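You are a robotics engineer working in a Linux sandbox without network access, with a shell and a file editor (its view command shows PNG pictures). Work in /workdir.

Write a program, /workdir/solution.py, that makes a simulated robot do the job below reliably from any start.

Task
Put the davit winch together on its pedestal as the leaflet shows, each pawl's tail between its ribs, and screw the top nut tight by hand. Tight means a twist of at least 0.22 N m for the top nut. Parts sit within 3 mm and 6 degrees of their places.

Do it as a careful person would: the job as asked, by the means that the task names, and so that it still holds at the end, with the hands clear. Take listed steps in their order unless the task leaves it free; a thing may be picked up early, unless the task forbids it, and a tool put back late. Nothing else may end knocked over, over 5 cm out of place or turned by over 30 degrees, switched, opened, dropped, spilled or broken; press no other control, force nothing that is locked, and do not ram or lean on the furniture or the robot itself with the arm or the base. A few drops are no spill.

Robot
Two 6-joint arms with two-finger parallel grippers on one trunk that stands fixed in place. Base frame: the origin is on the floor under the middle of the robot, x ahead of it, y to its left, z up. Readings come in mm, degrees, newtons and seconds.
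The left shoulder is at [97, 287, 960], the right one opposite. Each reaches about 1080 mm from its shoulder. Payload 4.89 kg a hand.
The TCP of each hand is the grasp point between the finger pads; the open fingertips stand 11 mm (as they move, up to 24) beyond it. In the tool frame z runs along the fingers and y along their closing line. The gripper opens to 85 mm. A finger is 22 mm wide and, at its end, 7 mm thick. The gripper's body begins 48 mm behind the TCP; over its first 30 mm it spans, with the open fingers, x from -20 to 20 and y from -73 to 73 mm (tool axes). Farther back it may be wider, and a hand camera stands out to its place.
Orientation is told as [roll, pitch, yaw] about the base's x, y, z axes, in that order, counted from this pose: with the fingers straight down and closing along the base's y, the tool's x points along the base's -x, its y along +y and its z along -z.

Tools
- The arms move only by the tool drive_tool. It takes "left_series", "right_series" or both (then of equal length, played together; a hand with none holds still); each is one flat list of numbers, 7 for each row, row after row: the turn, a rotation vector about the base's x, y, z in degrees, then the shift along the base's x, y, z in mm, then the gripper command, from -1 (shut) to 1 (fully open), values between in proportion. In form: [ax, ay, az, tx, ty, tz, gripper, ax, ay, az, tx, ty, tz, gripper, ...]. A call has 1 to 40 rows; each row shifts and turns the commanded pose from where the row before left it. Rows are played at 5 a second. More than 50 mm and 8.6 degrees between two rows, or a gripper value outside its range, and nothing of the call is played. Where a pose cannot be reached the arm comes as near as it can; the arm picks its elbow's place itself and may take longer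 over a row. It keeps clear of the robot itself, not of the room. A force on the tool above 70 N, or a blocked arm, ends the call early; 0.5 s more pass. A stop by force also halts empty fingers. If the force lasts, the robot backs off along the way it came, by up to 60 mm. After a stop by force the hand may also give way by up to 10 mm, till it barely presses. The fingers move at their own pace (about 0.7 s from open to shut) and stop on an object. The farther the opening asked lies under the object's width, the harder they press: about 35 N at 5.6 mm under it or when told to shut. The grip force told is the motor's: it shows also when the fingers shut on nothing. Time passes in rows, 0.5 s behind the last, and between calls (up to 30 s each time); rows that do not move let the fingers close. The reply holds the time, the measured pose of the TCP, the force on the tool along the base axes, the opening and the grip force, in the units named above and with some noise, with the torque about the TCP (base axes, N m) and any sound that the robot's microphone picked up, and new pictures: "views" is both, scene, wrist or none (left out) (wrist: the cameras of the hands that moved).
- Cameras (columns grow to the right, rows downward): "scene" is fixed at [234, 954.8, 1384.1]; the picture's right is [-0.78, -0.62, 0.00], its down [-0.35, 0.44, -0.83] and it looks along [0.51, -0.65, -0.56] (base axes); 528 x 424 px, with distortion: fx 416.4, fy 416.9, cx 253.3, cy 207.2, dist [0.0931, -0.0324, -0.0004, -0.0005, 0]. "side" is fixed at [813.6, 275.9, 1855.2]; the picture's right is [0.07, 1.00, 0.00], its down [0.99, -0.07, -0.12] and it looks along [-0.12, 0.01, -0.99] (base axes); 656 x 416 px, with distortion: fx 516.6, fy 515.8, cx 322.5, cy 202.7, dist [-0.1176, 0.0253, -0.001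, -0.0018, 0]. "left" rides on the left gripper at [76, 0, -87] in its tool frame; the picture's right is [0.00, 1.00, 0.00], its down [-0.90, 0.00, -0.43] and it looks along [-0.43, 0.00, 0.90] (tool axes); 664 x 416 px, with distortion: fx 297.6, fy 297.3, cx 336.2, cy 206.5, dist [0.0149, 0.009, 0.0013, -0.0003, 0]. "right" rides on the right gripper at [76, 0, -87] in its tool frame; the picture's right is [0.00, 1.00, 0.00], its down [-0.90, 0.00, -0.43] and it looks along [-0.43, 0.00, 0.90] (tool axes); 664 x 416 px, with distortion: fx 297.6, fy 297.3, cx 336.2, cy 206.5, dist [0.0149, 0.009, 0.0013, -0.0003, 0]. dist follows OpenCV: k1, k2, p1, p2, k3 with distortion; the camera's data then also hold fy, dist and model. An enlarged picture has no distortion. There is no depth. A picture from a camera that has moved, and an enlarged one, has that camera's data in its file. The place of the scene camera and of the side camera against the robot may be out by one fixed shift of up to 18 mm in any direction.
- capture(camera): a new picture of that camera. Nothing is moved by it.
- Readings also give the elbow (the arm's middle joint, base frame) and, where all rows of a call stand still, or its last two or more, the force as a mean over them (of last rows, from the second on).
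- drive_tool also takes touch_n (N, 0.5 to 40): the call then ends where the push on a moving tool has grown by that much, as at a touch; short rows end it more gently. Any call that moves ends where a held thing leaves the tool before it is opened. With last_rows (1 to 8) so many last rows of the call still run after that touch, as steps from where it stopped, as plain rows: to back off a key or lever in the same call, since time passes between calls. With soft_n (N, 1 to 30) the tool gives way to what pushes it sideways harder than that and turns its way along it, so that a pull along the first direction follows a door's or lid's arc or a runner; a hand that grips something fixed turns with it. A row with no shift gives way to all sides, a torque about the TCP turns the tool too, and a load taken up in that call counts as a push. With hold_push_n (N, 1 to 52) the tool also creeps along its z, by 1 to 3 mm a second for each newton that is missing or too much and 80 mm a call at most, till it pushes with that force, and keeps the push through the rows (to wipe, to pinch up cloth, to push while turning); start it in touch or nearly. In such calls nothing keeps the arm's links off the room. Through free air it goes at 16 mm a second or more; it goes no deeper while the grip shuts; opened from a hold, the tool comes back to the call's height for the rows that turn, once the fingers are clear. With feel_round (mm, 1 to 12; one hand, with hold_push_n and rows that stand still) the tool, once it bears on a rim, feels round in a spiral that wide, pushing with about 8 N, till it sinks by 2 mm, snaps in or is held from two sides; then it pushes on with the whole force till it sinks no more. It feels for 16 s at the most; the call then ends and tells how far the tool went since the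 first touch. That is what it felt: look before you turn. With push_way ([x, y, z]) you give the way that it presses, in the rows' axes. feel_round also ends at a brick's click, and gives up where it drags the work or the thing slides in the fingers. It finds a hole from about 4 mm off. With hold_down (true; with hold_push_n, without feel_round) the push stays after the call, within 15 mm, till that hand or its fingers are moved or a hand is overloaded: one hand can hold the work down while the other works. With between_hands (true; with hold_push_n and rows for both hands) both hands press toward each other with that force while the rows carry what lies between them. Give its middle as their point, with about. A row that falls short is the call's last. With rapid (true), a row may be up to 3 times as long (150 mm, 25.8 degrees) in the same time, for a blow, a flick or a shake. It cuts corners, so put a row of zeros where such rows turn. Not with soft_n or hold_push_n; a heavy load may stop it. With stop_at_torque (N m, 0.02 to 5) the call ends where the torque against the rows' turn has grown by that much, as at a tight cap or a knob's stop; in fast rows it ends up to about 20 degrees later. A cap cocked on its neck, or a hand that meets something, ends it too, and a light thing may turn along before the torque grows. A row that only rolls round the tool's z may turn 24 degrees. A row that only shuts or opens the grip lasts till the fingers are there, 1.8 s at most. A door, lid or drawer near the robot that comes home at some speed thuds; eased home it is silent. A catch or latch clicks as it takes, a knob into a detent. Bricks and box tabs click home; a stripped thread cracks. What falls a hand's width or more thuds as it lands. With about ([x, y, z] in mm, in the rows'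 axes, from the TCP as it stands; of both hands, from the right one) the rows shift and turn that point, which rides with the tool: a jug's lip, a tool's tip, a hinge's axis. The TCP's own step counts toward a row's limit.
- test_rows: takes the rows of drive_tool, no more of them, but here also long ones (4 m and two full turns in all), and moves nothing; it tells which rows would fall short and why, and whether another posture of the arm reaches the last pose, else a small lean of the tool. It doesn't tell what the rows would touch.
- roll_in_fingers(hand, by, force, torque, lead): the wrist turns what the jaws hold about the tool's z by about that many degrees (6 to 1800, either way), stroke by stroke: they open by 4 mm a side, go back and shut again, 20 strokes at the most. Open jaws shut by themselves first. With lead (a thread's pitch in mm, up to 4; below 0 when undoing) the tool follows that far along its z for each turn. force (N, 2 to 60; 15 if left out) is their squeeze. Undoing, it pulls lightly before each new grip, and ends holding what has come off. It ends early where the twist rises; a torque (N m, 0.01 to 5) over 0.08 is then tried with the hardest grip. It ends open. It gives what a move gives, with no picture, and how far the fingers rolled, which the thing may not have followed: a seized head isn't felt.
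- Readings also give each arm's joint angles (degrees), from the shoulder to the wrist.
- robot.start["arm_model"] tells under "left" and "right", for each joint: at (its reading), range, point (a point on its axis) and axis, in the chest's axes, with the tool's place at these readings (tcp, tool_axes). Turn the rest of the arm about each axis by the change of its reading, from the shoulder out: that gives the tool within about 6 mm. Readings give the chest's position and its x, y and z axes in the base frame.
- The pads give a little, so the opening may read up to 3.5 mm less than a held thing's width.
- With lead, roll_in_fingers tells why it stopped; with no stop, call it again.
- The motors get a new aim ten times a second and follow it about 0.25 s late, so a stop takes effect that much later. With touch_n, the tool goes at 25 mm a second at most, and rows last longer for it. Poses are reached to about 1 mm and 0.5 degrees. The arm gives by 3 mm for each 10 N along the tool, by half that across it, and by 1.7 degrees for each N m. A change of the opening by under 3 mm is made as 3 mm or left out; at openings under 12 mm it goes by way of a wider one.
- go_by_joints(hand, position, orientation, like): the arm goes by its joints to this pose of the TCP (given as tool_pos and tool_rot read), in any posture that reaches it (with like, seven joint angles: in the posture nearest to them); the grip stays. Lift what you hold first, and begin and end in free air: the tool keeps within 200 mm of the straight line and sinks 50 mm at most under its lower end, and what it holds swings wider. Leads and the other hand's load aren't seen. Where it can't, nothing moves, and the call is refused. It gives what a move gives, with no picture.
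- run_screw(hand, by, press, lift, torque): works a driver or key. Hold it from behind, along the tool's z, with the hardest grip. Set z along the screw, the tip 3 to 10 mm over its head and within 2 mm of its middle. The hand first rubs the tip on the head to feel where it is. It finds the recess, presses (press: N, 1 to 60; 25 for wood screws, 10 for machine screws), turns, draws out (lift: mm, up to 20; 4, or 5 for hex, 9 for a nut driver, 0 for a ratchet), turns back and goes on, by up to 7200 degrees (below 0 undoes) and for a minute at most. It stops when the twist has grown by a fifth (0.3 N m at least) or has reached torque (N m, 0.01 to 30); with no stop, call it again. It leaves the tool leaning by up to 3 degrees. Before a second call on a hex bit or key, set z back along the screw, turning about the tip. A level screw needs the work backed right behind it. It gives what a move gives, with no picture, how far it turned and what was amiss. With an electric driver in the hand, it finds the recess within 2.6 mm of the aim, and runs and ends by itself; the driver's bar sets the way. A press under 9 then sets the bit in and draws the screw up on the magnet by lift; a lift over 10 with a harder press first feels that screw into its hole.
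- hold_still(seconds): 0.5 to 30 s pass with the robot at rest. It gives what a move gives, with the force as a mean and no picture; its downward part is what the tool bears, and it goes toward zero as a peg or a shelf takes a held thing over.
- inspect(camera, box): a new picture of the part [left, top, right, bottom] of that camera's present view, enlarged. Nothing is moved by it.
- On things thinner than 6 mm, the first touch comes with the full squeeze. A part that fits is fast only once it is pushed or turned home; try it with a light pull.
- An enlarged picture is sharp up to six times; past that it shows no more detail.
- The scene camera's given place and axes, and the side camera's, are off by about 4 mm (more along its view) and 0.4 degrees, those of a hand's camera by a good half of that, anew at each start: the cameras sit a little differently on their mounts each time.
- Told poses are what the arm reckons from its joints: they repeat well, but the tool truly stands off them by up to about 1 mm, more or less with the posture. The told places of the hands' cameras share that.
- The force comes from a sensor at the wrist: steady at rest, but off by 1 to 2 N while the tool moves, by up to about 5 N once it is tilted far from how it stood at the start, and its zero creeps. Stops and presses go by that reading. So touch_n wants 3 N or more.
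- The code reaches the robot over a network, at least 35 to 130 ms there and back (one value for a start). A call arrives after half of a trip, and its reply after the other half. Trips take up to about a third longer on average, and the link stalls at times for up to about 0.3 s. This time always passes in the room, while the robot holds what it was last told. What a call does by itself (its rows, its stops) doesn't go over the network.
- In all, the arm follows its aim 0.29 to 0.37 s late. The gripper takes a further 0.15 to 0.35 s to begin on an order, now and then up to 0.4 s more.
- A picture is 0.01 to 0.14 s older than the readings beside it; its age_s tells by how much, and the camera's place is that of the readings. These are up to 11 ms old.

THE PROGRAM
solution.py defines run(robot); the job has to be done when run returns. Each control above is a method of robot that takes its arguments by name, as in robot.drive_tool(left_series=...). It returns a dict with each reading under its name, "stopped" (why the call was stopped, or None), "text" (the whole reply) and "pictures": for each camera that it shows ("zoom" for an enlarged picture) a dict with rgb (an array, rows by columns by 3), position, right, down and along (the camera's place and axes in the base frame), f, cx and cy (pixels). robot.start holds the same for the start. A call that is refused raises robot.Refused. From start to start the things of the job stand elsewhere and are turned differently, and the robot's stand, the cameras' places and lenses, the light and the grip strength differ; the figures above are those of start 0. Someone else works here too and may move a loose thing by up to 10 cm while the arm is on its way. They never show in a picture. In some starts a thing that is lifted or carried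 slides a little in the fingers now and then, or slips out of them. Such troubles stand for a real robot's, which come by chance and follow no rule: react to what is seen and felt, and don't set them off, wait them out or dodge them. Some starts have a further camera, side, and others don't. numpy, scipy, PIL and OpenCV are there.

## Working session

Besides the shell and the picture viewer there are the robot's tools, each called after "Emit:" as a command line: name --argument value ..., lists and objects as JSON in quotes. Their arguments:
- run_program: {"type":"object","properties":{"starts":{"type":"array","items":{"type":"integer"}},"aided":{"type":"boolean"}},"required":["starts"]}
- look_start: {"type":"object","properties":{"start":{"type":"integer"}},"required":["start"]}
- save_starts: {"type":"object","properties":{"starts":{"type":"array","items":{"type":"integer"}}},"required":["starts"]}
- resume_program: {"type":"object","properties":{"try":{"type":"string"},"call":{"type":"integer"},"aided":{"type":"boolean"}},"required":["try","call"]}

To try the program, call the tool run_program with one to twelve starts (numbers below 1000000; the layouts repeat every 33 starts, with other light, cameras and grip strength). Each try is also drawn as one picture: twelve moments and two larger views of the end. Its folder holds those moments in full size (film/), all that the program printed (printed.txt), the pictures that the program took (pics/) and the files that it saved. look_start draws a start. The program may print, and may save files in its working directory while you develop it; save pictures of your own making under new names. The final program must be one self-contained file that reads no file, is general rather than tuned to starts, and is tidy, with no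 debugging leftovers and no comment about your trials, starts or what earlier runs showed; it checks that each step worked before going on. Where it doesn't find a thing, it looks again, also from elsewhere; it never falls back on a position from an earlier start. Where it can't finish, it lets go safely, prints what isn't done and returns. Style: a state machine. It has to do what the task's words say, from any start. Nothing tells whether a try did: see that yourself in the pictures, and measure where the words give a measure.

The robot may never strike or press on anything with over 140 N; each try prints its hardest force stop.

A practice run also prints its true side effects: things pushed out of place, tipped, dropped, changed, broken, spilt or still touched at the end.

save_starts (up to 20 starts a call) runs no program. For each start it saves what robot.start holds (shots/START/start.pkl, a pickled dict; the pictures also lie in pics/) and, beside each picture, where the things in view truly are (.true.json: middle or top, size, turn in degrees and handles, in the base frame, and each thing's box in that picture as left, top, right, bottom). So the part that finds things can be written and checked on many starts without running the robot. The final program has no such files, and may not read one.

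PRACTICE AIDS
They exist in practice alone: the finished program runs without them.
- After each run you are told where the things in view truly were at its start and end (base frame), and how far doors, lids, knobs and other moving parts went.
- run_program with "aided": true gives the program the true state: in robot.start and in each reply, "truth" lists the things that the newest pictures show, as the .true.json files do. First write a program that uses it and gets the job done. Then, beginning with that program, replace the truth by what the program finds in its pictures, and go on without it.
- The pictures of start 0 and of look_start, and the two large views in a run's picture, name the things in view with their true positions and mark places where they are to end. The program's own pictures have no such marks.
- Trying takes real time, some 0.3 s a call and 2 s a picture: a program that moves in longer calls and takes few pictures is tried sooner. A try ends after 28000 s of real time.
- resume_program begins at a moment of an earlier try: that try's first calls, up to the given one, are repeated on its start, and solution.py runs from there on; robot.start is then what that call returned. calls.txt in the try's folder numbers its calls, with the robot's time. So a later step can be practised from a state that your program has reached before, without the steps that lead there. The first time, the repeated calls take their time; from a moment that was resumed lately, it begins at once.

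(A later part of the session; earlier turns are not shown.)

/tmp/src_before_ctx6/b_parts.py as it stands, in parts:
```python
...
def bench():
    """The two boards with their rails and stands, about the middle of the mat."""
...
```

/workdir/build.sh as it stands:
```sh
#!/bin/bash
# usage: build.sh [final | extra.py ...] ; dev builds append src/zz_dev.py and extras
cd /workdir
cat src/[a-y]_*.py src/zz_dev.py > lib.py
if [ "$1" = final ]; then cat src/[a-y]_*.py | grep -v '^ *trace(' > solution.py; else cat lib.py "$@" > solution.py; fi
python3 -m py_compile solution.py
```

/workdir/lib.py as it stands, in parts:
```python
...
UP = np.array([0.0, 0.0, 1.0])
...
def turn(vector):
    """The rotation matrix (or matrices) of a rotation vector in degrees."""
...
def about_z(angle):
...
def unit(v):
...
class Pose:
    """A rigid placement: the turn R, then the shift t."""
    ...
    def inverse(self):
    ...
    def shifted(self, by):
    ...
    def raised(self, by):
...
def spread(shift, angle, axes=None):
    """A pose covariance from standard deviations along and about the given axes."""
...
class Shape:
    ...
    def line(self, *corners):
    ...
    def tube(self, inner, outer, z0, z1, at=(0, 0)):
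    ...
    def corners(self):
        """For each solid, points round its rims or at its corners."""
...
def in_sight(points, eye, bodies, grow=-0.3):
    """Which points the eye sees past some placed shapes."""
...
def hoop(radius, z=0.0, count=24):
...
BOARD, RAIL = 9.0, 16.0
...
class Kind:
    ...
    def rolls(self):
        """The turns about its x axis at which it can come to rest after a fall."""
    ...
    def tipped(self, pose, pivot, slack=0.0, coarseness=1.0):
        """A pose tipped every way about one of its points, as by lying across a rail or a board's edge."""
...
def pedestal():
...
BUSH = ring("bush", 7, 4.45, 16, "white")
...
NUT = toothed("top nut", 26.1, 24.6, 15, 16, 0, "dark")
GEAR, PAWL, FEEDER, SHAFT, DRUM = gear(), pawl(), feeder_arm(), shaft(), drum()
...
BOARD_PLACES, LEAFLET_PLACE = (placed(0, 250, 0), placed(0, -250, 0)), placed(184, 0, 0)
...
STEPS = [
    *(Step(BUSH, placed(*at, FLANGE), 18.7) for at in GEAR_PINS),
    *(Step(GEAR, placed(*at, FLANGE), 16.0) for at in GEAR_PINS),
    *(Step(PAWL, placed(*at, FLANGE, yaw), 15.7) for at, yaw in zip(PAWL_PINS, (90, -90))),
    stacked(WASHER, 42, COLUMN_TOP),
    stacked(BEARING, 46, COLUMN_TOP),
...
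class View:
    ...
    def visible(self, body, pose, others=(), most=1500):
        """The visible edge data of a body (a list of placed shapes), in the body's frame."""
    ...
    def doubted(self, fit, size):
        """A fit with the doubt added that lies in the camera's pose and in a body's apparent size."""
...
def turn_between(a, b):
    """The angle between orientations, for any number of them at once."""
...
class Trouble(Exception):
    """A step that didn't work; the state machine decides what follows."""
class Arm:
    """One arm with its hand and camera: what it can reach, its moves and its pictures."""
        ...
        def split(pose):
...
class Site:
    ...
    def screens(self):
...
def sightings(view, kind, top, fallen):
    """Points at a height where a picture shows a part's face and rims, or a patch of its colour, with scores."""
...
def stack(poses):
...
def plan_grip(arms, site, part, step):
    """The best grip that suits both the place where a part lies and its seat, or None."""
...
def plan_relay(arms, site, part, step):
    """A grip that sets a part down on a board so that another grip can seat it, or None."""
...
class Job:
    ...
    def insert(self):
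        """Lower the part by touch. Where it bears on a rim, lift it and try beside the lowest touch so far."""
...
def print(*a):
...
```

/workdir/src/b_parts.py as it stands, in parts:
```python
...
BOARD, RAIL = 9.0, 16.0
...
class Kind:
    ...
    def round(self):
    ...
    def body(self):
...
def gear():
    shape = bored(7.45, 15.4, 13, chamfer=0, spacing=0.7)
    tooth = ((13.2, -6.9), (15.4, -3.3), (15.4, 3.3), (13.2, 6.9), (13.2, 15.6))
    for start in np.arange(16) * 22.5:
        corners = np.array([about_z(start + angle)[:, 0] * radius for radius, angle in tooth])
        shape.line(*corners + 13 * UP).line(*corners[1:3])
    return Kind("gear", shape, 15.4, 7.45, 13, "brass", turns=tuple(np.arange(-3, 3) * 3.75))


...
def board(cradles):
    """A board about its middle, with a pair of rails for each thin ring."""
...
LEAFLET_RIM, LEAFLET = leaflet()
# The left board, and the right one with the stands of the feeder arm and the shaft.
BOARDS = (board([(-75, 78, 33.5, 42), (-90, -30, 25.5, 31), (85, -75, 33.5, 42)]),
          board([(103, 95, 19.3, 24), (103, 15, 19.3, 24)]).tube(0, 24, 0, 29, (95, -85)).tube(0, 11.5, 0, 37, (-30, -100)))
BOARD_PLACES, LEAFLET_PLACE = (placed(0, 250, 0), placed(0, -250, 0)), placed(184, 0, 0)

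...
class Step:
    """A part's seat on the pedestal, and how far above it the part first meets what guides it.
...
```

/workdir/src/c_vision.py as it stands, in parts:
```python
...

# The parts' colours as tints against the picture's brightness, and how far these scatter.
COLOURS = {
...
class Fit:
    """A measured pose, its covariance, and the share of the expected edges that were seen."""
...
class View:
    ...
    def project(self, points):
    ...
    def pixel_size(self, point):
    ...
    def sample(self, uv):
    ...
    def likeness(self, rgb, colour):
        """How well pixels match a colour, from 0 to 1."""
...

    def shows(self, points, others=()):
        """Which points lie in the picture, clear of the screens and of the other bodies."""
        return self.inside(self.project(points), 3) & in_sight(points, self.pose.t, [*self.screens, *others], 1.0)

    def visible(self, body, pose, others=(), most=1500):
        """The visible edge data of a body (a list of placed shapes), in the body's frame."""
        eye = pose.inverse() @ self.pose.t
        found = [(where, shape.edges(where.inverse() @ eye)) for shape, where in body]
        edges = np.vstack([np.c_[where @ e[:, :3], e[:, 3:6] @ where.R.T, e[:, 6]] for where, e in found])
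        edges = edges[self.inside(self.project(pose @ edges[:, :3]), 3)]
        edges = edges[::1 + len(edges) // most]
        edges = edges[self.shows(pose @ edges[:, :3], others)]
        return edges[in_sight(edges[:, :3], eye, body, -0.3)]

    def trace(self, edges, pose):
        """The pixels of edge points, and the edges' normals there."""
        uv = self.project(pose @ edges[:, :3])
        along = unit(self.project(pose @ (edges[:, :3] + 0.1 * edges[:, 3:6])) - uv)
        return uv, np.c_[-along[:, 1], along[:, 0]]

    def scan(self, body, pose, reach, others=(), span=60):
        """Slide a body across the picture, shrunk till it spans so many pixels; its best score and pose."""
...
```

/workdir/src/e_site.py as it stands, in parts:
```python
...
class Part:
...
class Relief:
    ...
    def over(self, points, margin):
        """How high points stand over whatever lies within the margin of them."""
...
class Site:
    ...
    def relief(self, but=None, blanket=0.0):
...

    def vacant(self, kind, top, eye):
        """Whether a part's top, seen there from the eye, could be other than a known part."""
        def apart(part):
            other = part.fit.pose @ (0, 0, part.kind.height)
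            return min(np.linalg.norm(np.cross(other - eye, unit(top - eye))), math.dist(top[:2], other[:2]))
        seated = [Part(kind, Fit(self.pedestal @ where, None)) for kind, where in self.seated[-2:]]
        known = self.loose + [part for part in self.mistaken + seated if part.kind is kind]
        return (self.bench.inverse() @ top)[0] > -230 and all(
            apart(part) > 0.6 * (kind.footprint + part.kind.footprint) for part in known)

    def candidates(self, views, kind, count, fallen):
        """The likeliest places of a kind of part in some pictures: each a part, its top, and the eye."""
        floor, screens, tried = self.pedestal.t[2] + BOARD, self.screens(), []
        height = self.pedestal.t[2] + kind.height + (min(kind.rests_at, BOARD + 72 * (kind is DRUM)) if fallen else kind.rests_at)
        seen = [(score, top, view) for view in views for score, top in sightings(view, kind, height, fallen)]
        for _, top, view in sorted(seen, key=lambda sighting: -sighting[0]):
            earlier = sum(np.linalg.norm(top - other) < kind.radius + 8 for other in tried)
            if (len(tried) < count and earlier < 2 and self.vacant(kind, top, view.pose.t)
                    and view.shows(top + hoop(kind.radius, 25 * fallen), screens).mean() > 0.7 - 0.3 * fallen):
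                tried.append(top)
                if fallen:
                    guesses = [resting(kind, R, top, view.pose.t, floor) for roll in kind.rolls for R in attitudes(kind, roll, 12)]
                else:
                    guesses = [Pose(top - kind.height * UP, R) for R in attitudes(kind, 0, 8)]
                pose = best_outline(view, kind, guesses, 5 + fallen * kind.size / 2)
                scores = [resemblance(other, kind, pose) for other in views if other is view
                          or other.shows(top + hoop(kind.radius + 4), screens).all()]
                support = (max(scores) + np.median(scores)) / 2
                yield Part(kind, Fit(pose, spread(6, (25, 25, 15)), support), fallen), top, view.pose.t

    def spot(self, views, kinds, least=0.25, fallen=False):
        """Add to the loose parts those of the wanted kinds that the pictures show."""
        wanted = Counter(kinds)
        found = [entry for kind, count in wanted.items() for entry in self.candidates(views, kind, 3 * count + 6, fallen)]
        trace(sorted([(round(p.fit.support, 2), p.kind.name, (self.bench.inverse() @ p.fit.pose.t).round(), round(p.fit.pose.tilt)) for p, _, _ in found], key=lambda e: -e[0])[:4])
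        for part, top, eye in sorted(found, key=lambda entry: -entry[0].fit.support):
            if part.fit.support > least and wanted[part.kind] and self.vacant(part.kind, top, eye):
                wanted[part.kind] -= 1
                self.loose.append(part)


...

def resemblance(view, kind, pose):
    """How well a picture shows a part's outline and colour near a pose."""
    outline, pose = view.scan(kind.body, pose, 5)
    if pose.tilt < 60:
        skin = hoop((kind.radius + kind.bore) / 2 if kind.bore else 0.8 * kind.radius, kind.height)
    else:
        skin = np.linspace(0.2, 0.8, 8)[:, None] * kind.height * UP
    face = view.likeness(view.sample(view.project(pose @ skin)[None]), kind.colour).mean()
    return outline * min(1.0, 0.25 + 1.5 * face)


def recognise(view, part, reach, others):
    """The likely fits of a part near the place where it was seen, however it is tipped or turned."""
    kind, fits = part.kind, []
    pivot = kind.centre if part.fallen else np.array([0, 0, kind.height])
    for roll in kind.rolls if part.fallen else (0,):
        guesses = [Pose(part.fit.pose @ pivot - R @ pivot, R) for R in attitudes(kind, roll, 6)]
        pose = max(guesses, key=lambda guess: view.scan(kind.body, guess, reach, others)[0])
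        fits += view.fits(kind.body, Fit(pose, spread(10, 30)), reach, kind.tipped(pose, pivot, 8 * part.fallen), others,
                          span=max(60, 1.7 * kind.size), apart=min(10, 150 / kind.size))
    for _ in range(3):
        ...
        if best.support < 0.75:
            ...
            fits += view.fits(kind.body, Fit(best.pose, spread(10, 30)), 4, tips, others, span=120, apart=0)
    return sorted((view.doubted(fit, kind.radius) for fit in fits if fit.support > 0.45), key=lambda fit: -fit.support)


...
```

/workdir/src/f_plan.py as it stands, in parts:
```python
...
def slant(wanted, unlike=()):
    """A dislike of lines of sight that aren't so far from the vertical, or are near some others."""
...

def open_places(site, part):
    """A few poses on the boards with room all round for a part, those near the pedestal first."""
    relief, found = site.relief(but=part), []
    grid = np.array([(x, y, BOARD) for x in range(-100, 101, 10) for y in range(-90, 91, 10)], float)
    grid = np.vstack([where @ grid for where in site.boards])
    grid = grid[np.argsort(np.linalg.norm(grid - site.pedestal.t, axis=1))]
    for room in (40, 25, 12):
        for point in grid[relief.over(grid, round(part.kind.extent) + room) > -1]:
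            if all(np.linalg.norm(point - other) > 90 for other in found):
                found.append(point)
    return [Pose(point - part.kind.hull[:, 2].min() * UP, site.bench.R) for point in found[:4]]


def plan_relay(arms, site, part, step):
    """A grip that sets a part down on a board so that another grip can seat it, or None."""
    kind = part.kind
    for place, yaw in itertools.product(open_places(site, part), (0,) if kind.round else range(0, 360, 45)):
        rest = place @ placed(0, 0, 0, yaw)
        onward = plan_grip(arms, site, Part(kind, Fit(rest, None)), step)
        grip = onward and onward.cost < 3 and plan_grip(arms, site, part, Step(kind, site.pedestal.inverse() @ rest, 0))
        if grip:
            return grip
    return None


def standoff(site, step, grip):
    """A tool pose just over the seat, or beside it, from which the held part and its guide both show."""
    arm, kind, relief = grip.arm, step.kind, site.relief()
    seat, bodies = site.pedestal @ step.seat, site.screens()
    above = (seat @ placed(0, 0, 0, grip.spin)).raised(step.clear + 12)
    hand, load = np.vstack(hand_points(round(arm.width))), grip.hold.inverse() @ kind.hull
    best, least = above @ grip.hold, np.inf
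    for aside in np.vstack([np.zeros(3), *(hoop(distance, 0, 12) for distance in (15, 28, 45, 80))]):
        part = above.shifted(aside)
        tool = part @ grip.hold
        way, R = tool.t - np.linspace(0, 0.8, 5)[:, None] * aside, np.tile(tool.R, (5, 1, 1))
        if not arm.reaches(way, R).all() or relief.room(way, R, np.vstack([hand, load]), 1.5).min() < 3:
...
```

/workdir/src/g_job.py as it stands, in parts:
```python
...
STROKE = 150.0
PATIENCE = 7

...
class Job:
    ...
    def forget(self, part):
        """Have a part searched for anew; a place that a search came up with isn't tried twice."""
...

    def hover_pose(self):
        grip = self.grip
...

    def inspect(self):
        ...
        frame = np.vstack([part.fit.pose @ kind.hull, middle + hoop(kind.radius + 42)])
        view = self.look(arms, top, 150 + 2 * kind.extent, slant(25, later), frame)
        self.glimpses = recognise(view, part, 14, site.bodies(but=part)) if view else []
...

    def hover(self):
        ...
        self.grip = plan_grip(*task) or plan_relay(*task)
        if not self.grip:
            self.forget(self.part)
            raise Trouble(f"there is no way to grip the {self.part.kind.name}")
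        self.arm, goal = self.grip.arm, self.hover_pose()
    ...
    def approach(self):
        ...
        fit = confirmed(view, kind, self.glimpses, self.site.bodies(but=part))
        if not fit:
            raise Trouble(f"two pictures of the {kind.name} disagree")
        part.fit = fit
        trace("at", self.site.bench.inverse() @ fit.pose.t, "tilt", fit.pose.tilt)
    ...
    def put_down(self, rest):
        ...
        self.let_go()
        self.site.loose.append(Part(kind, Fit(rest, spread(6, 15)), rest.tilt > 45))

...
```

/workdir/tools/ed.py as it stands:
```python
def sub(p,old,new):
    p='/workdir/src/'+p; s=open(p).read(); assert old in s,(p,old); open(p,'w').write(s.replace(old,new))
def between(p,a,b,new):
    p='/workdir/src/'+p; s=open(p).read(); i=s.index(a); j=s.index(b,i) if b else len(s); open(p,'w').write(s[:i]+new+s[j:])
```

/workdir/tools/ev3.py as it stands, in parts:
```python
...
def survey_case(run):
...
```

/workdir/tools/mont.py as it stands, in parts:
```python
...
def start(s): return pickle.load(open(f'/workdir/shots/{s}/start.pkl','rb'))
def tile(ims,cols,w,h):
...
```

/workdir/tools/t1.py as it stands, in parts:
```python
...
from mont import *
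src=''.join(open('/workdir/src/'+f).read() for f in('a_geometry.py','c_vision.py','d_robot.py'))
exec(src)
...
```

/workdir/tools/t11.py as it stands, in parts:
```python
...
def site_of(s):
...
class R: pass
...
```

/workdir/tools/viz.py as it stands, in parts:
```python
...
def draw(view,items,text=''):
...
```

```bash
cd /workdir; python3 - <<'EOF'
import sys; sys.path.insert(0,'tools')
from ed import *
sub('c_vision.py','''        edges = edges[self.shows(pose @ edges[:, :3], others)]
        return edges[in_sight(edges[:, :3], eye, body, -0.3)]
''','''        edges = edges[self.shows(pose @ edges[:, :3], others)]
        edges = edges[in_sight(edges[:, :3], eye, body, -0.3)]
        if pose.tilt > LYING:
            # A rim that is seen edge on counts as one line, however many points it has.
            cell = max(body[0][0].spacing / self.pixel_size(pose.t), 1.0)
            edges = edges[np.unique(np.rint(self.project(pose @ edges[:, :3]) / cell), axis=0, return_index=True)[1]]
        return edges
''')
sub('c_vision.py','''# The parts' colours as''','''LYING = 60.0

# The parts' colours as''')
sub('c_vision.py','''    def shows(self, points''','''    def halo(self, points, width):
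        """The colours at even steps round the outline of some points, so far outside it."""
        rim = cv2.convexHull(self.project(points).astype(np.float32))[:, 0]
        rim = np.vstack([rim, rim[:1]])
        way = np.r_[0, np.cumsum(np.linalg.norm(np.diff(rim, axis=0), axis=1))]
        rim = np.stack([np.interp(np.linspace(0, way[-1], 48), way, axis) for axis in rim.T], -1)
        return self.sample((rim + unit(rim - rim.mean(0)) * width / self.pixel_size(points.mean(0)))[None])

    def shows(self, points''')
sub('b_parts.py','''        shape.line(*corners + 13 * UP).line(*corners[1:3])
''','''        shape.spacing = 0.7
        shape.line(*corners + 13 * UP).line(*corners)
        shape.spacing = 2.6
        shape.line(corners[1], corners[1] + 13 * UP).line(corners[2], corners[2] + 13 * UP)
    shape.spacing = 0.7
''')
between('e_site.py','def resemblance(','def recognise(','''def resemblance(view, kind, pose):
    """How well a picture shows a part's outline near a pose, and its colour there but not round it."""
    outline, pose = view.scan(kind.body, pose, 5)
    if pose.tilt < LYING:
        skin = hoop((kind.radius + kind.bore) / 2 if kind.bore else 0.8 * kind.radius, kind.height)
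    else:
        skin = np.linspace(0.2, 0.8, 8)[:, None] * kind.height * UP
    face = view.likeness(view.sample(view.project(pose @ skin)[None]), kind.colour).mean()
    around = view.likeness(view.halo(pose @ kind.hull, 5), kind.colour).mean()
    if DEBUG: print("   %s outline %.2f face %.2f around %.2f tilt %d" % (kind.name, outline, face, around, pose.tilt), pose.t.round())
    return outline * min(1.0, 0.25 + 1.5 * face) * (1 - 0.5 * around / max(face, around, 0.1))


DEBUG = False


''')
between('e_site.py','    def vacant(self','    def candidates(','''    def vacant(self, kind, top, eye):
        """Whether a part's top, seen there from the eye, could be other than a known part."""
        def apart(part):
            other = part.fit.pose @ (0, 0, part.kind.height)
            return min(np.linalg.norm(np.cross(other - eye, unit(top - eye))), math.dist(top[:2], other[:2]))
        seated = [Part(other, Fit(self.pedestal @ where, None)) for other, where in self.seated]
        known = self.loose + [part for part in self.mistaken + seated if part.kind.colour == kind.colour]
        return (self.bench.inverse() @ top)[0] > -230 and all(
            apart(part) > 0.6 * (kind.footprint + part.kind.footprint) for part in known)

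''')
sub('e_site.py','''                yield Part(kind, Fit(pose, spread(6, (25, 25, 15)), support), fallen), top, view.pose.t''','''                yield Part(kind, Fit(pose, spread(6, (25, 25, 15)), support), fallen), view.pose.t''')
sub('e_site.py','''each a part, its top, and the eye."""''','''each a part, and the eye that saw it."""''')
sub('e_site.py','''for p, _, _ in found]''','''for p, _ in found]''')
sub('e_site.py','''        for part, top, eye in sorted(found, key=lambda entry: -entry[0].fit.support):
''','''        for part, eye in sorted(found, key=lambda entry: -entry[0].fit.support):
            top = part.fit.pose @ (0, 0, part.kind.height)
''')
EOF
./build.sh; export OMP_NUM_THREADS=1 OPENBLAS_NUM_THREADS=1; time (python3 tools/ev3.py 037_start112 037_start115 > /tmp/a.txt & python3 tools/ev3.py 033_start10 035_start78 > /tmp/b.txt; wait); paste /tmp/a.txt <(cut -c15- /tmp/b.txt)
```

```text
bearing        0.65/0.12L   0.68/0.00  	 0.66/0.34    0.64/0.12L 
bush           0.91/0.61L   0.93/0.66L 	 0.93/0.35L   0.93/0.56L 
drum           0.63/0.35L   0.54/0.39  	 0.64/0.36L   0.74/0.42L 
feeder arm     0.52/0.11    0.79/0.00  	 0.80/0.16L   0.00/0.07  
gear           0.52/0.23L   0.40/0.24L 	 0.42/0.53L   0.42/0.20L 
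lower jaw      0.82/0.08    0.72/0.00  	 0.78/0.13    0.88/0.09  
pawl           0.43L/0.37L  0.68/0.00  	 0.55/0.49L   0.62/0.36L 
shaft          0.71/0.26L   0.81/0.00  	 0.81/0.34L   0.83/0.15L 
spacer         0.91/0.70L   0.94/0.40L 	 0.92/0.48L   0.92/0.75L 
stripper ring  0.79/0.13    0.79/0.04  	 0.84/0.12    0.79/0.08  
top nut        0.66/0.16L   0.68/0.41L 	 0.00/0.17    0.70/0.16L 
upper jaw      0.94/0.13    0.96/0.11  	 0.94/0.10    0.96/0.11  
washer         0.91/0.08    0.91/0.00  	 0.91/0.08    0.91/0.07  
real	0m27.856s
user	0m51.055s
sys	0m0.999s
```

```bash
cd /workdir; cat > tools/t16.py <<'EOF'
import sys; sys.argv=sys.argv[:1]
exec(open('/workdir/tools/ev3.py').read().split('res={}')[0])
lib.DEBUG=True
ims=[]
for run,kind in (('033_start10',NUT),('035_start78',FEEDER),('037_start112',PAWL),('037_start112',FEEDER)):
    site,views=survey_case(run); allp=list(site.loose)
    p=[p for p in allp if p.kind is kind][0]; c=p.fit.pose@kind.centre; site.loose=[q for q in allp if q is not p]
    v=min(views,key=lambda v:np.linalg.norm(v.project(c)-v.size*(0.5,0.4))); print(run,kind.name,p.fit.pose.t.round(),v.project(c))
    h=site.pedestal.t[2]+kind.height+BOARD
    print([(round(float(s),2),t.round(),site.vacant(kind,t,v.pose.t),v.shows(t+hoop(kind.radius,25),site.screens()).mean()) for s,t in sightings(v,kind,h,True)][:5])
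    C=[x[0] for x in site.candidates([v],kind,4,True)]
    ims.append(draw(v,[(kind.body,x.fit.pose) for x in C],run))
cv2.imwrite('v/rp.png',tile(ims,2,664,416))
EOF
python3 tools/t16.py
```

```text
033_start10 top nut [850. 310. 735.] [415.48  43.69]
[(0.62, array([832., 302., 751.]), True, np.float64(1.0)), (0.56, array([735., 304., 751.]), False, np.float64(1.0)), (0.45, array([671., 115., 751.]), True, np.float64(0.0)), (0.4, array([762., 217., 751.]), True, np.float64(1.0)), (0.39, array([526., 345., 751.]), np.False_, np.float64(0.0))]
   top nut outline 0.53 face 0.60 around 0.11 tilt 77 [837. 296. 757.]
   top nut outline 0.51 face 0.48 around 0.12 tilt 77 [837. 294. 757.]
   top nut outline 0.64 face 0.01 around 0.03 tilt 89 [745. 207. 761.]
   top nut outline 0.48 face 0.01 around 0.05 tilt 89 [691. 358. 761.]
035_start78 feeder arm [ 914. -229.  754.] [341.18   6.98]
[(0.87, array([ 776., -176.,  740.]), False, np.float64(1.0)), (0.71, array([ 670., -212.,  740.]), False, np.float64(1.0)), (0.58, array([ 766., -112.,  740.]), False, np.float64(1.0)), (0.56, array([ 796., -240.,  740.]), False, np.float64(1.0)), (0.54, array([ 659., -170.,  740.]), True, np.float64(1.0))]
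   feeder arm outline 0.37 face 0.42 around 0.32 tilt 0 [ 661. -165.  740.]
   feeder arm outline 0.39 face 0.43 around 0.33 tilt 11 [ 671. -216.  750.]
   feeder arm outline 0.31 face 0.43 around 0.50 tilt 0 [ 588. -198.  751.]
037_start112 pawl [ 704. -321.  736.] [266.43 246.99]
[(1.48, array([ 710., -250.,  748.]), False, np.float64(1.0)), (1.44, array([ 709., -320.,  748.]), True, np.float64(1.0)), (0.94, array([ 710., -193.,  748.]), False, np.float64(0.0)), (0.82, array([ 496., -289.,  748.]), np.False_, np.float64(0.0)), (0.76, array([ 768., -218.,  748.]), False, np.float64(0.0))]
   pawl outline 0.61 face 0.42 around 0.17 tilt 89 [ 712. -322.  741.]
   pawl outline 0.64 face 0.15 around 0.10 tilt 0 [ 711. -193.  735.]
   pawl outline 0.59 face 0.38 around 0.16 tilt 89 [ 712. -321.  742.]
   pawl outline 0.61 face 0.88 around 0.53 tilt 95 [ 620. -377.  743.]
037_start112 feeder arm [ 875. -424.  755.] [365.52 148.6 ]
[(1.34, array([ 877., -427.,  741.]), True, np.float64(1.0)), (0.92, array([ 777., -276.,  741.]), False, np.float64(1.0)), (0.74, array([ 924., -228.,  741.]), False, np.float64(0.625)), (0.67, array([ 845., -223.,  741.]), False, np.float64(0.4583333333333333)), (0.63, array([ 770., -331.,  741.]), False, np.float64(1.0))]
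   feeder arm outline 0.65 face 0.97 around 0.38 tilt 0 [ 875. -427.  741.]
   feeder arm outline 0.69 face 0.47 around 0.37 tilt 167 [ 876. -427.  740.]
   feeder arm outline 0.57 face 0.00 around 0.08 tilt 0 [ 921. -229.  742.]
```

View /workdir/v/rp.png

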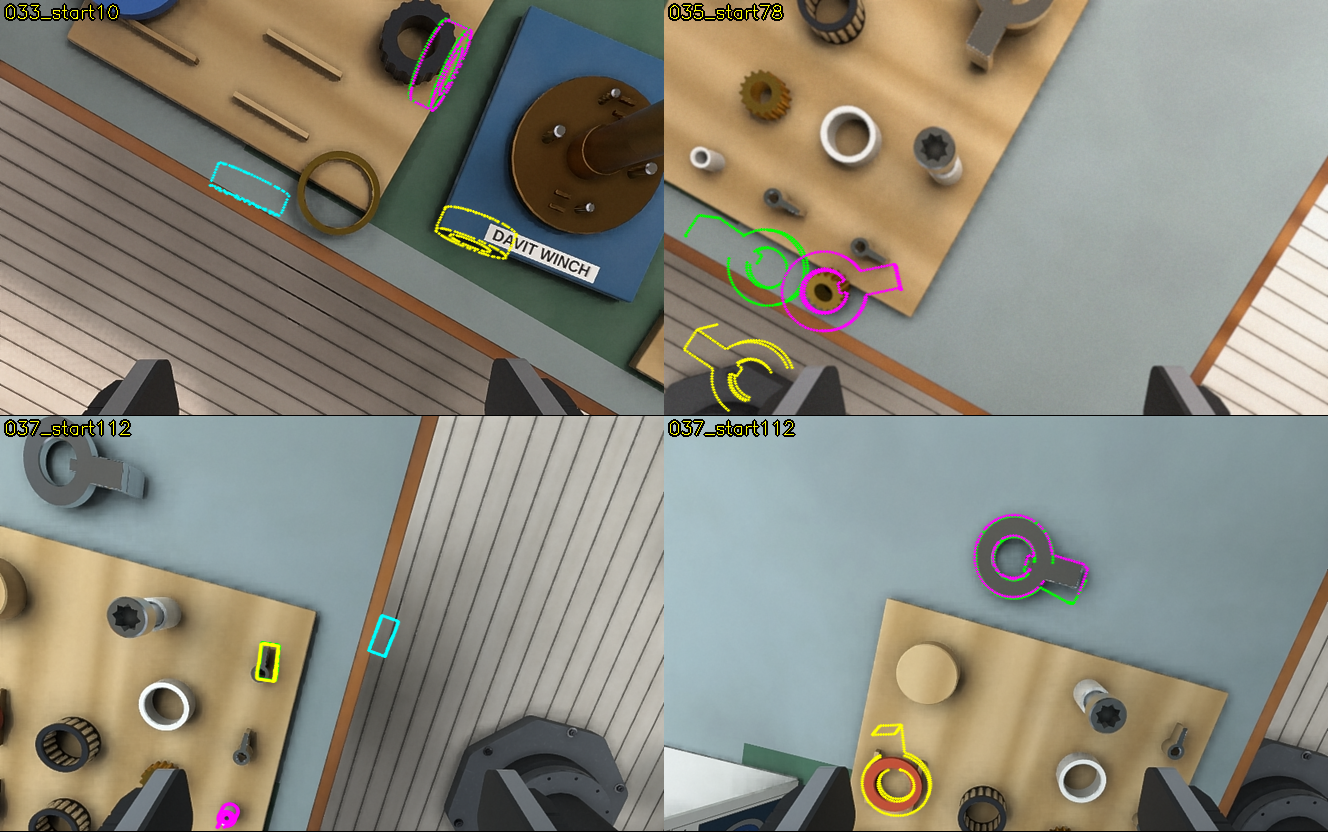

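```bash
cd /workdir; python3 - <<'EOF'
import sys; sys.path.insert(0,'tools')
from ed import *
between('e_site.py','def best_outline(','def recognise(','''def odds(pose):
    """A part seldom comes to rest on its side, and its outline is then easily mistaken."""
    return 0.7 if pose.tilt > LYING else 1.0


def best_outline(view, kind, guesses, reach):
    """The pose near one of some guesses, tipped to suit, at which a part's outline matches best."""
    (_, pose), guess = max(((view.scan(kind.body, guess, reach), guess) for guess in guesses),
                           key=lambda pair: pair[0][0] * odds(pair[1]))
    sight = pose.t - view.pose.t
    pose = pose.shifted(sight * (guess.t[2] - pose.t[2]) / sight[2])
    scans = [view.scan(kind.body, guess, 5) for guess in kind.tipped(pose, (0, 0, kind.height), coarseness=1.5)]
    return max(scans, key=lambda scan: scan[0] - 0.004 * turn_between(scan[1].R, pose.R))[1]


def resemblance(view, kind, pose):
    """How well a picture shows a part's outline near a pose, and its colour there but not round it."""
    outline, pose = view.scan(kind.body, pose, 5)
    if pose.tilt < LYING:
        skin = hoop((kind.radius + kind.bore) / 2 if kind.bore else 0.8 * kind.radius, kind.height)
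    else:
        skin = np.linspace(0.2, 0.8, 8)[:, None] * kind.height * UP
    face = view.likeness(view.sample(view.project(pose @ skin)[None]), kind.colour).mean()
    around = view.likeness(view.halo(pose @ kind.hull, 5), kind.colour).mean()
    return outline * odds(pose) * min(1.0, 0.25 + 1.5 * face) * (1 - 0.4 * around / max(face, around, 0.1))


''')
EOF
./build.sh
cat > tools/t17.py <<'EOF'
# how often a part dropped on its way has no grip
import sys; args=sys.argv[1:]; sys.argv=sys.argv[:1]; sys.path.insert(0,'/workdir/tools')
exec(open('/workdir/tools/t11.py').read())
rng=np.random.default_rng(int(args[0])); stat={}
for s in map(int,args):
    r=R(); r.start=start(s); arms=[Arm(r,'left'),Arm(r,'right')]; site=site_of(s); site.leaflet=site.bench@LEAFLET_PLACE
    for step in STEPS:
        kind=step.kind; p=[p for p in site.loose if p.kind is kind][0]; site.loose.remove(p); relief=site.relief(); n=0
        for _ in range(40):
            a=rng.uniform(0,1); at=p.fit.pose.t*(1-a)+(site.pedestal@step.seat).t*a+rng.normal(0,20,3)
            roll=kind.rolls[-1] if kind is SHAFT or (kind in (BUSH,PAWL,FEEDER) and n%2) else 0
            P=Pose(at,about_z(rng.uniform(0,360))@turn((roll,0,0)))
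            if kind is SHAFT: P=P@Pose((0,0,0),turn((rng.choice([-1,1])*0,0,0)))
            pts=P@kind.hull; P=P.raised(-relief.over(pts,0).min()); pts=P@kind.hull
            low=pts[pts[:,2]<pts[:,2].min()+0.5]
            if (relief.over(low,0)<0.6).mean()<0.6 or pts[:,2].min()>725+23: continue
            q=Part(kind,Fit(P,None),True); site.loose.append(q); t0=time.time()
            g=plan_grip(arms,site,q,step); res='D' if g else 'R' if plan_relay(arms,site,q,step) else '-'
            site.loose.remove(q); stat.setdefault(kind.name+(' lying' if roll else ''),[]).append(res)
            if res=='-': print(s,kind.name,roll,(site.pedestal.inverse()@(P@kind.centre)).round(),round(P.yaw),'%.0fs'%(time.time()-t0),flush=True)
            n+=1
            if n>=2: break
        site.seated.append((kind,step.seat))
for k,v in stat.items(): print(k.ljust(18),''.join(v))
EOF
export OMP_NUM_THREADS=1 OPENBLAS_NUM_THREADS=1; time (timeout 560 python3 tools/t17.py 0 13 16 > /tmp/a.txt & timeout 560 python3 tools/t17.py 4 22 27 > /tmp/b.txt; wait); cat /tmp/a.txt /tmp/b.txt
```

```text
Traceback (most recent call last):
  File "/workdir/tools/t17.py", line 20, in <module>
    if res=='-': print(s,kind.name,roll,(site.pedestal.inverse()@(P@kind.centre)).round(),round(P.yaw),'%.0fs'%(time.time()-t0),flush=True)
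                 ~~~~~^^^^^^^^^^^^^^^^^^^^^^^^^^^^^^^^^^^^^^^^^^^^^^^^^^^^^^^^^^^^^^^^^^^^^^^^^^^^^^^^^^^^^^^^^^^^^^^^^^^^^^^^^^^^^^^^^^^^^
TypeError: print() got an unexpected keyword argument 'flush'
Traceback (most recent call last):
  File "/workdir/tools/t17.py", line 20, in <module>
    if res=='-': print(s,kind.name,roll,(site.pedestal.inverse()@(P@kind.centre)).round(),round(P.yaw),'%.0fs'%(time.time()-t0),flush=True)
                 ~~~~~^^^^^^^^^^^^^^^^^^^^^^^^^^^^^^^^^^^^^^^^^^^^^^^^^^^^^^^^^^^^^^^^^^^^^^^^^^^^^^^^^^^^^^^^^^^^^^^^^^^^^^^^^^^^^^^^^^^^^
TypeError: print() got an unexpected keyword argument 'flush'

real	0m20.787s
user	0m39.134s
sys	0m0.829s
```

```bash
cd /workdir; sed -i 's/,flush=True)/)/' tools/t17.py; export OMP_NUM_THREADS=1 OPENBLAS_NUM_THREADS=1; time (timeout 560 python3 -u tools/t17.py 0 13 16 > /tmp/a.txt & timeout 560 python3 -u tools/t17.py 4 22 27 > /tmp/b.txt; wait); cat /tmp/a.txt /tmp/b.txt
```

```text
0 pawl 90 [-118. -126.   16.] 111 19s
0 pawl 90 [ -62. -239.   16.] 60 16s
0 feeder arm 180 [  52. -259.   20.] 35 6s
13 pawl 90 [-103.  -31.    7.] -78 14s
13 pawl 0 [ -12. -268.   16.] 3 16s
13 pawl 90 [  16. -145.   16.] -87 19s
13 washer 0 [ 34. -73.  15.] -121 1s
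13 washer 0 [ 77. -51.  15.] 86 1s
13 feeder arm 180 [ 103. -211.   20.] 35 8s
13 shaft 90 [  7. -93.  12.] -91 3s
16 pawl 90 [ -97. -251.   16.] -120 15s
16 pawl 90 [ -68. -230.   16.] -9 19s
16 washer 0 [ 37. -74.  15.] 145 1s
16 washer 0 [107. -93.   2.] 18 1s
16 feeder arm 180 [  27. -160.   20.] -80 8s
bush               DDDDDD
bush lying         DDRDDD
gear               DDDDDDDDDDDD
pawl               DDD-DD
pawl lying         ------
bearing            DDDDDDDDDDDD
spacer             DDDDDD
drum               DDDDDD
stripper ring      DDDDDD
upper jaw          DDD
washer             DD--DD--DD
feeder arm         DDD
feeder arm lying   ---
shaft lying        DD-DDD
top nut            DDDDDD
4 pawl 90 [ -88. -213.   16.] -88 17s
4 pawl 90 [ -63. -225.   16.] -64 19s
4 washer 0 [ 69. -68.  15.] -45 1s
4 washer 0 [ 65. -56.  15.] 170 1s
4 feeder arm 180 [  38. -134.   20.] -10 7s
22 bush 90 [-74. -72.  20.] -86 5s
22 pawl 0 [-30. -66.  19.] 34 15s
22 pawl 90 [ -78. -138.   16.] 9 16s
22 pawl 90 [ -83. -263.   16.] -131 15s
22 washer 0 [ 49. -72.  15.] -4 1s
22 washer 0 [ 42. -72.  15.] -58 1s
22 feeder arm 180 [  24. -205.   20.] -61 8s
27 pawl 90 [-114. -192.   16.] -171 19s
27 pawl 90 [ -52. -210.   16.] -97 18s
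27 washer 0 [  80. -114.    2.] -29 1s
27 washer 0 [102. -97.   2.] -10 1s
27 feeder arm 180 [  43. -167.   20.] -159 8s
bush               DDDDDD
bush lying         DD-DDD
gear               DDDDDDDDDDDD
pawl               DR-DDD
pawl lying         ------
washer             --DD--DD--DD
bearing            DDDDDDDDDDDD
spacer             DDDDDD
drum               DDDDDD
stripper ring      DDDDD
feeder arm         DDD
feeder arm lying   ---
shaft lying        DDDDDD
top nut            DDDDDD
real	3m0.649s
user	5m46.555s
sys	0m6.461s
```

```bash
cd /workdir; python3 - <<'EOF'
import sys; sys.path.insert(0,'tools')
from ed import *
between('b_parts.py','# The left board, and','BOARD_PLACES','''# The left board and the right one. Each pair of rails is told by its middle, its half gap and its half length.
CRADLES = (((-75, 78, 33.5, 42), (-90, -30, 25.5, 31), (85, -75, 33.5, 42)),
           ((103, 95, 19.3, 24), (103, 15, 19.3, 24)))
BOARDS = (board(CRADLES[0]), board(CRADLES[1]).tube(0, 24, 0, 29, (95, -85)).tube(0, 11.5, 0, 37, (-30, -100)))
''')
between('f_plan.py','def open_places(','def standoff(','''def open_places(site, part):
    """A few points with room all round for a part: on rails that suit it, or on the boards near the pedestal."""
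    kind, relief = part.kind, site.relief(but=part)
    found = [where @ (x, y, RAIL) for where, cradles in zip(site.boards, CRADLES) for x, y, half_gap, _ in cradles
             if kind.rests_at == RAIL and 3 < kind.radius - half_gap < 10]
    found = [point for point in found if relief.over(point, kind.radius + 4) > -1]
    grid = np.array([(x, y, BOARD) for x in range(-100, 101, 10) for y in range(-90, 91, 10)], float)
    grid = np.vstack([where @ grid for where in site.boards])
    grid = grid[np.argsort(np.linalg.norm(grid - site.pedestal.t, axis=1))]
    for room in (40, 25, 12):
        for point in grid[relief.over(grid, round(kind.extent) + room) > -1]:
            if all(np.linalg.norm(point - other) > 90 for other in found):
                found.append(point)
    return found[:4]


def plan_relay(arms, site, part, step):
    """A grip that sets a part down so that another grip can seat it, or None.

    A part that lies on its side is let go at a slant, from which it rights itself.
    """
    kind = part.kind
    slants = (30, -30) if LYING < part.fit.pose.tilt < 180 - LYING else (0,)
    for point, yaw in itertools.product(open_places(site, part), (0,) if kind.round else range(0, 360, 45)):
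        def standing(roll):
            R = site.bench.R @ about_z(yaw) @ turn((roll, 0, 0))
            return Pose(point - (kind.hull @ R[2]).min() * UP, R)
        onward = plan_grip(arms, site, Part(kind, Fit(standing(0), None)), step)
        for roll in slants if onward and onward.cost < 3 else ():
            grip = plan_grip(arms, site, part, Step(kind, site.pedestal.inverse() @ standing(roll), 0))
            if grip:
                return grip
    return None


''')
sub('e_site.py','''    return sorted((view.doubted(fit, kind.radius) for fit in fits if fit.support > 0.45), key=lambda fit: -fit.support)
''','''    fits = [view.doubted(fit, kind.radius) for fit in fits if fit.support > 0.45 + 0.1 * part.fallen
            and len(view.visible(kind.body, fit.pose, others)) > 0.5 * len(view.visible(kind.body, fit.pose))]
    return sorted(fits, key=lambda fit: -fit.support)
''')
sub('g_job.py','PATIENCE = 7','PATIENCE = 11')
sub('g_job.py','150 + 2 * kind.extent, slant(25, later), frame)','150 + 2 * kind.extent, slant((25, 10, 40)[self.failures % 3], later), frame)')
sub('g_job.py','''        if not self.grip:
            self.forget(self.part)
            raise''','''        if not self.grip:
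            self.distrust(self.part)
            raise''')
sub('g_job.py','''        if not fit:
            raise Trouble(f"two pictures''','''        if not fit:
            self.distrust(part)
            raise Trouble(f"two pictures''')
sub('g_job.py','''    def hover_pose(self):''','''    def distrust(self, part):
        """Give up a troublesome find unless its last picture was beyond doubt."""
        if part.fit.support < 0.7:
            self.forget(part)

    def hover_pose(self):''')
sub('g_job.py','''        self.site.loose.append(Part(kind, Fit(rest, spread(6, 15)), rest.tilt > 45))''','''        self.site.loose.append(Part(kind, Fit(rest, spread(6, 15)), fallen=rest.tilt > 25))''')
EOF
./build.sh; export OMP_NUM_THREADS=1 OPENBLAS_NUM_THREADS=1; time (timeout 560 python3 -u tools/t17.py 0 13 16 > /tmp/a.txt & timeout 560 python3 -u tools/t17.py 4 22 27 > /tmp/b.txt; wait); cat /tmp/a.txt /tmp/b.txt | grep -v "DDDDDD$"
```

```text
0 feeder arm 180 [  52. -259.   20.] 35 8s
13 pawl 0 [ -12. -268.   16.] 3 15s
13 washer 0 [ 34. -73.  15.] -121 2s
13 washer 0 [ 77. -51.  15.] 86 2s
13 feeder arm 180 [ 103. -211.   20.] 35 8s
13 shaft 90 [  7. -93.  12.] -91 4s
16 feeder arm 180 [  27. -160.   20.] -80 8s
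bush lying         DDRDDD
pawl               DDD-DD
pawl lying         RRRRRR
upper jaw          DDD
washer             DD--DDRRDD
feeder arm         DDD
feeder arm lying   ---
shaft lying        DD-DDD
4 feeder arm 180 [  38. -134.   20.] -10 8s
22 pawl 0 [-30. -66.  19.] 34 15s
22 pawl 90 [ -83. -263.   16.] -131 20s
22 feeder arm 180 [  24. -205.   20.] -61 8s
27 feeder arm 180 [  43. -167.   20.] -159 8s
bush lying         DDRDDD
pawl               DR-DDD
pawl lying         RRR-RR
washer             RRDDRRDDRRDD
stripper ring      DDDDD
feeder arm         DDD
feeder arm lying   ---
real	1m39.219s
user	2m56.131s
sys	0m4.220s
```

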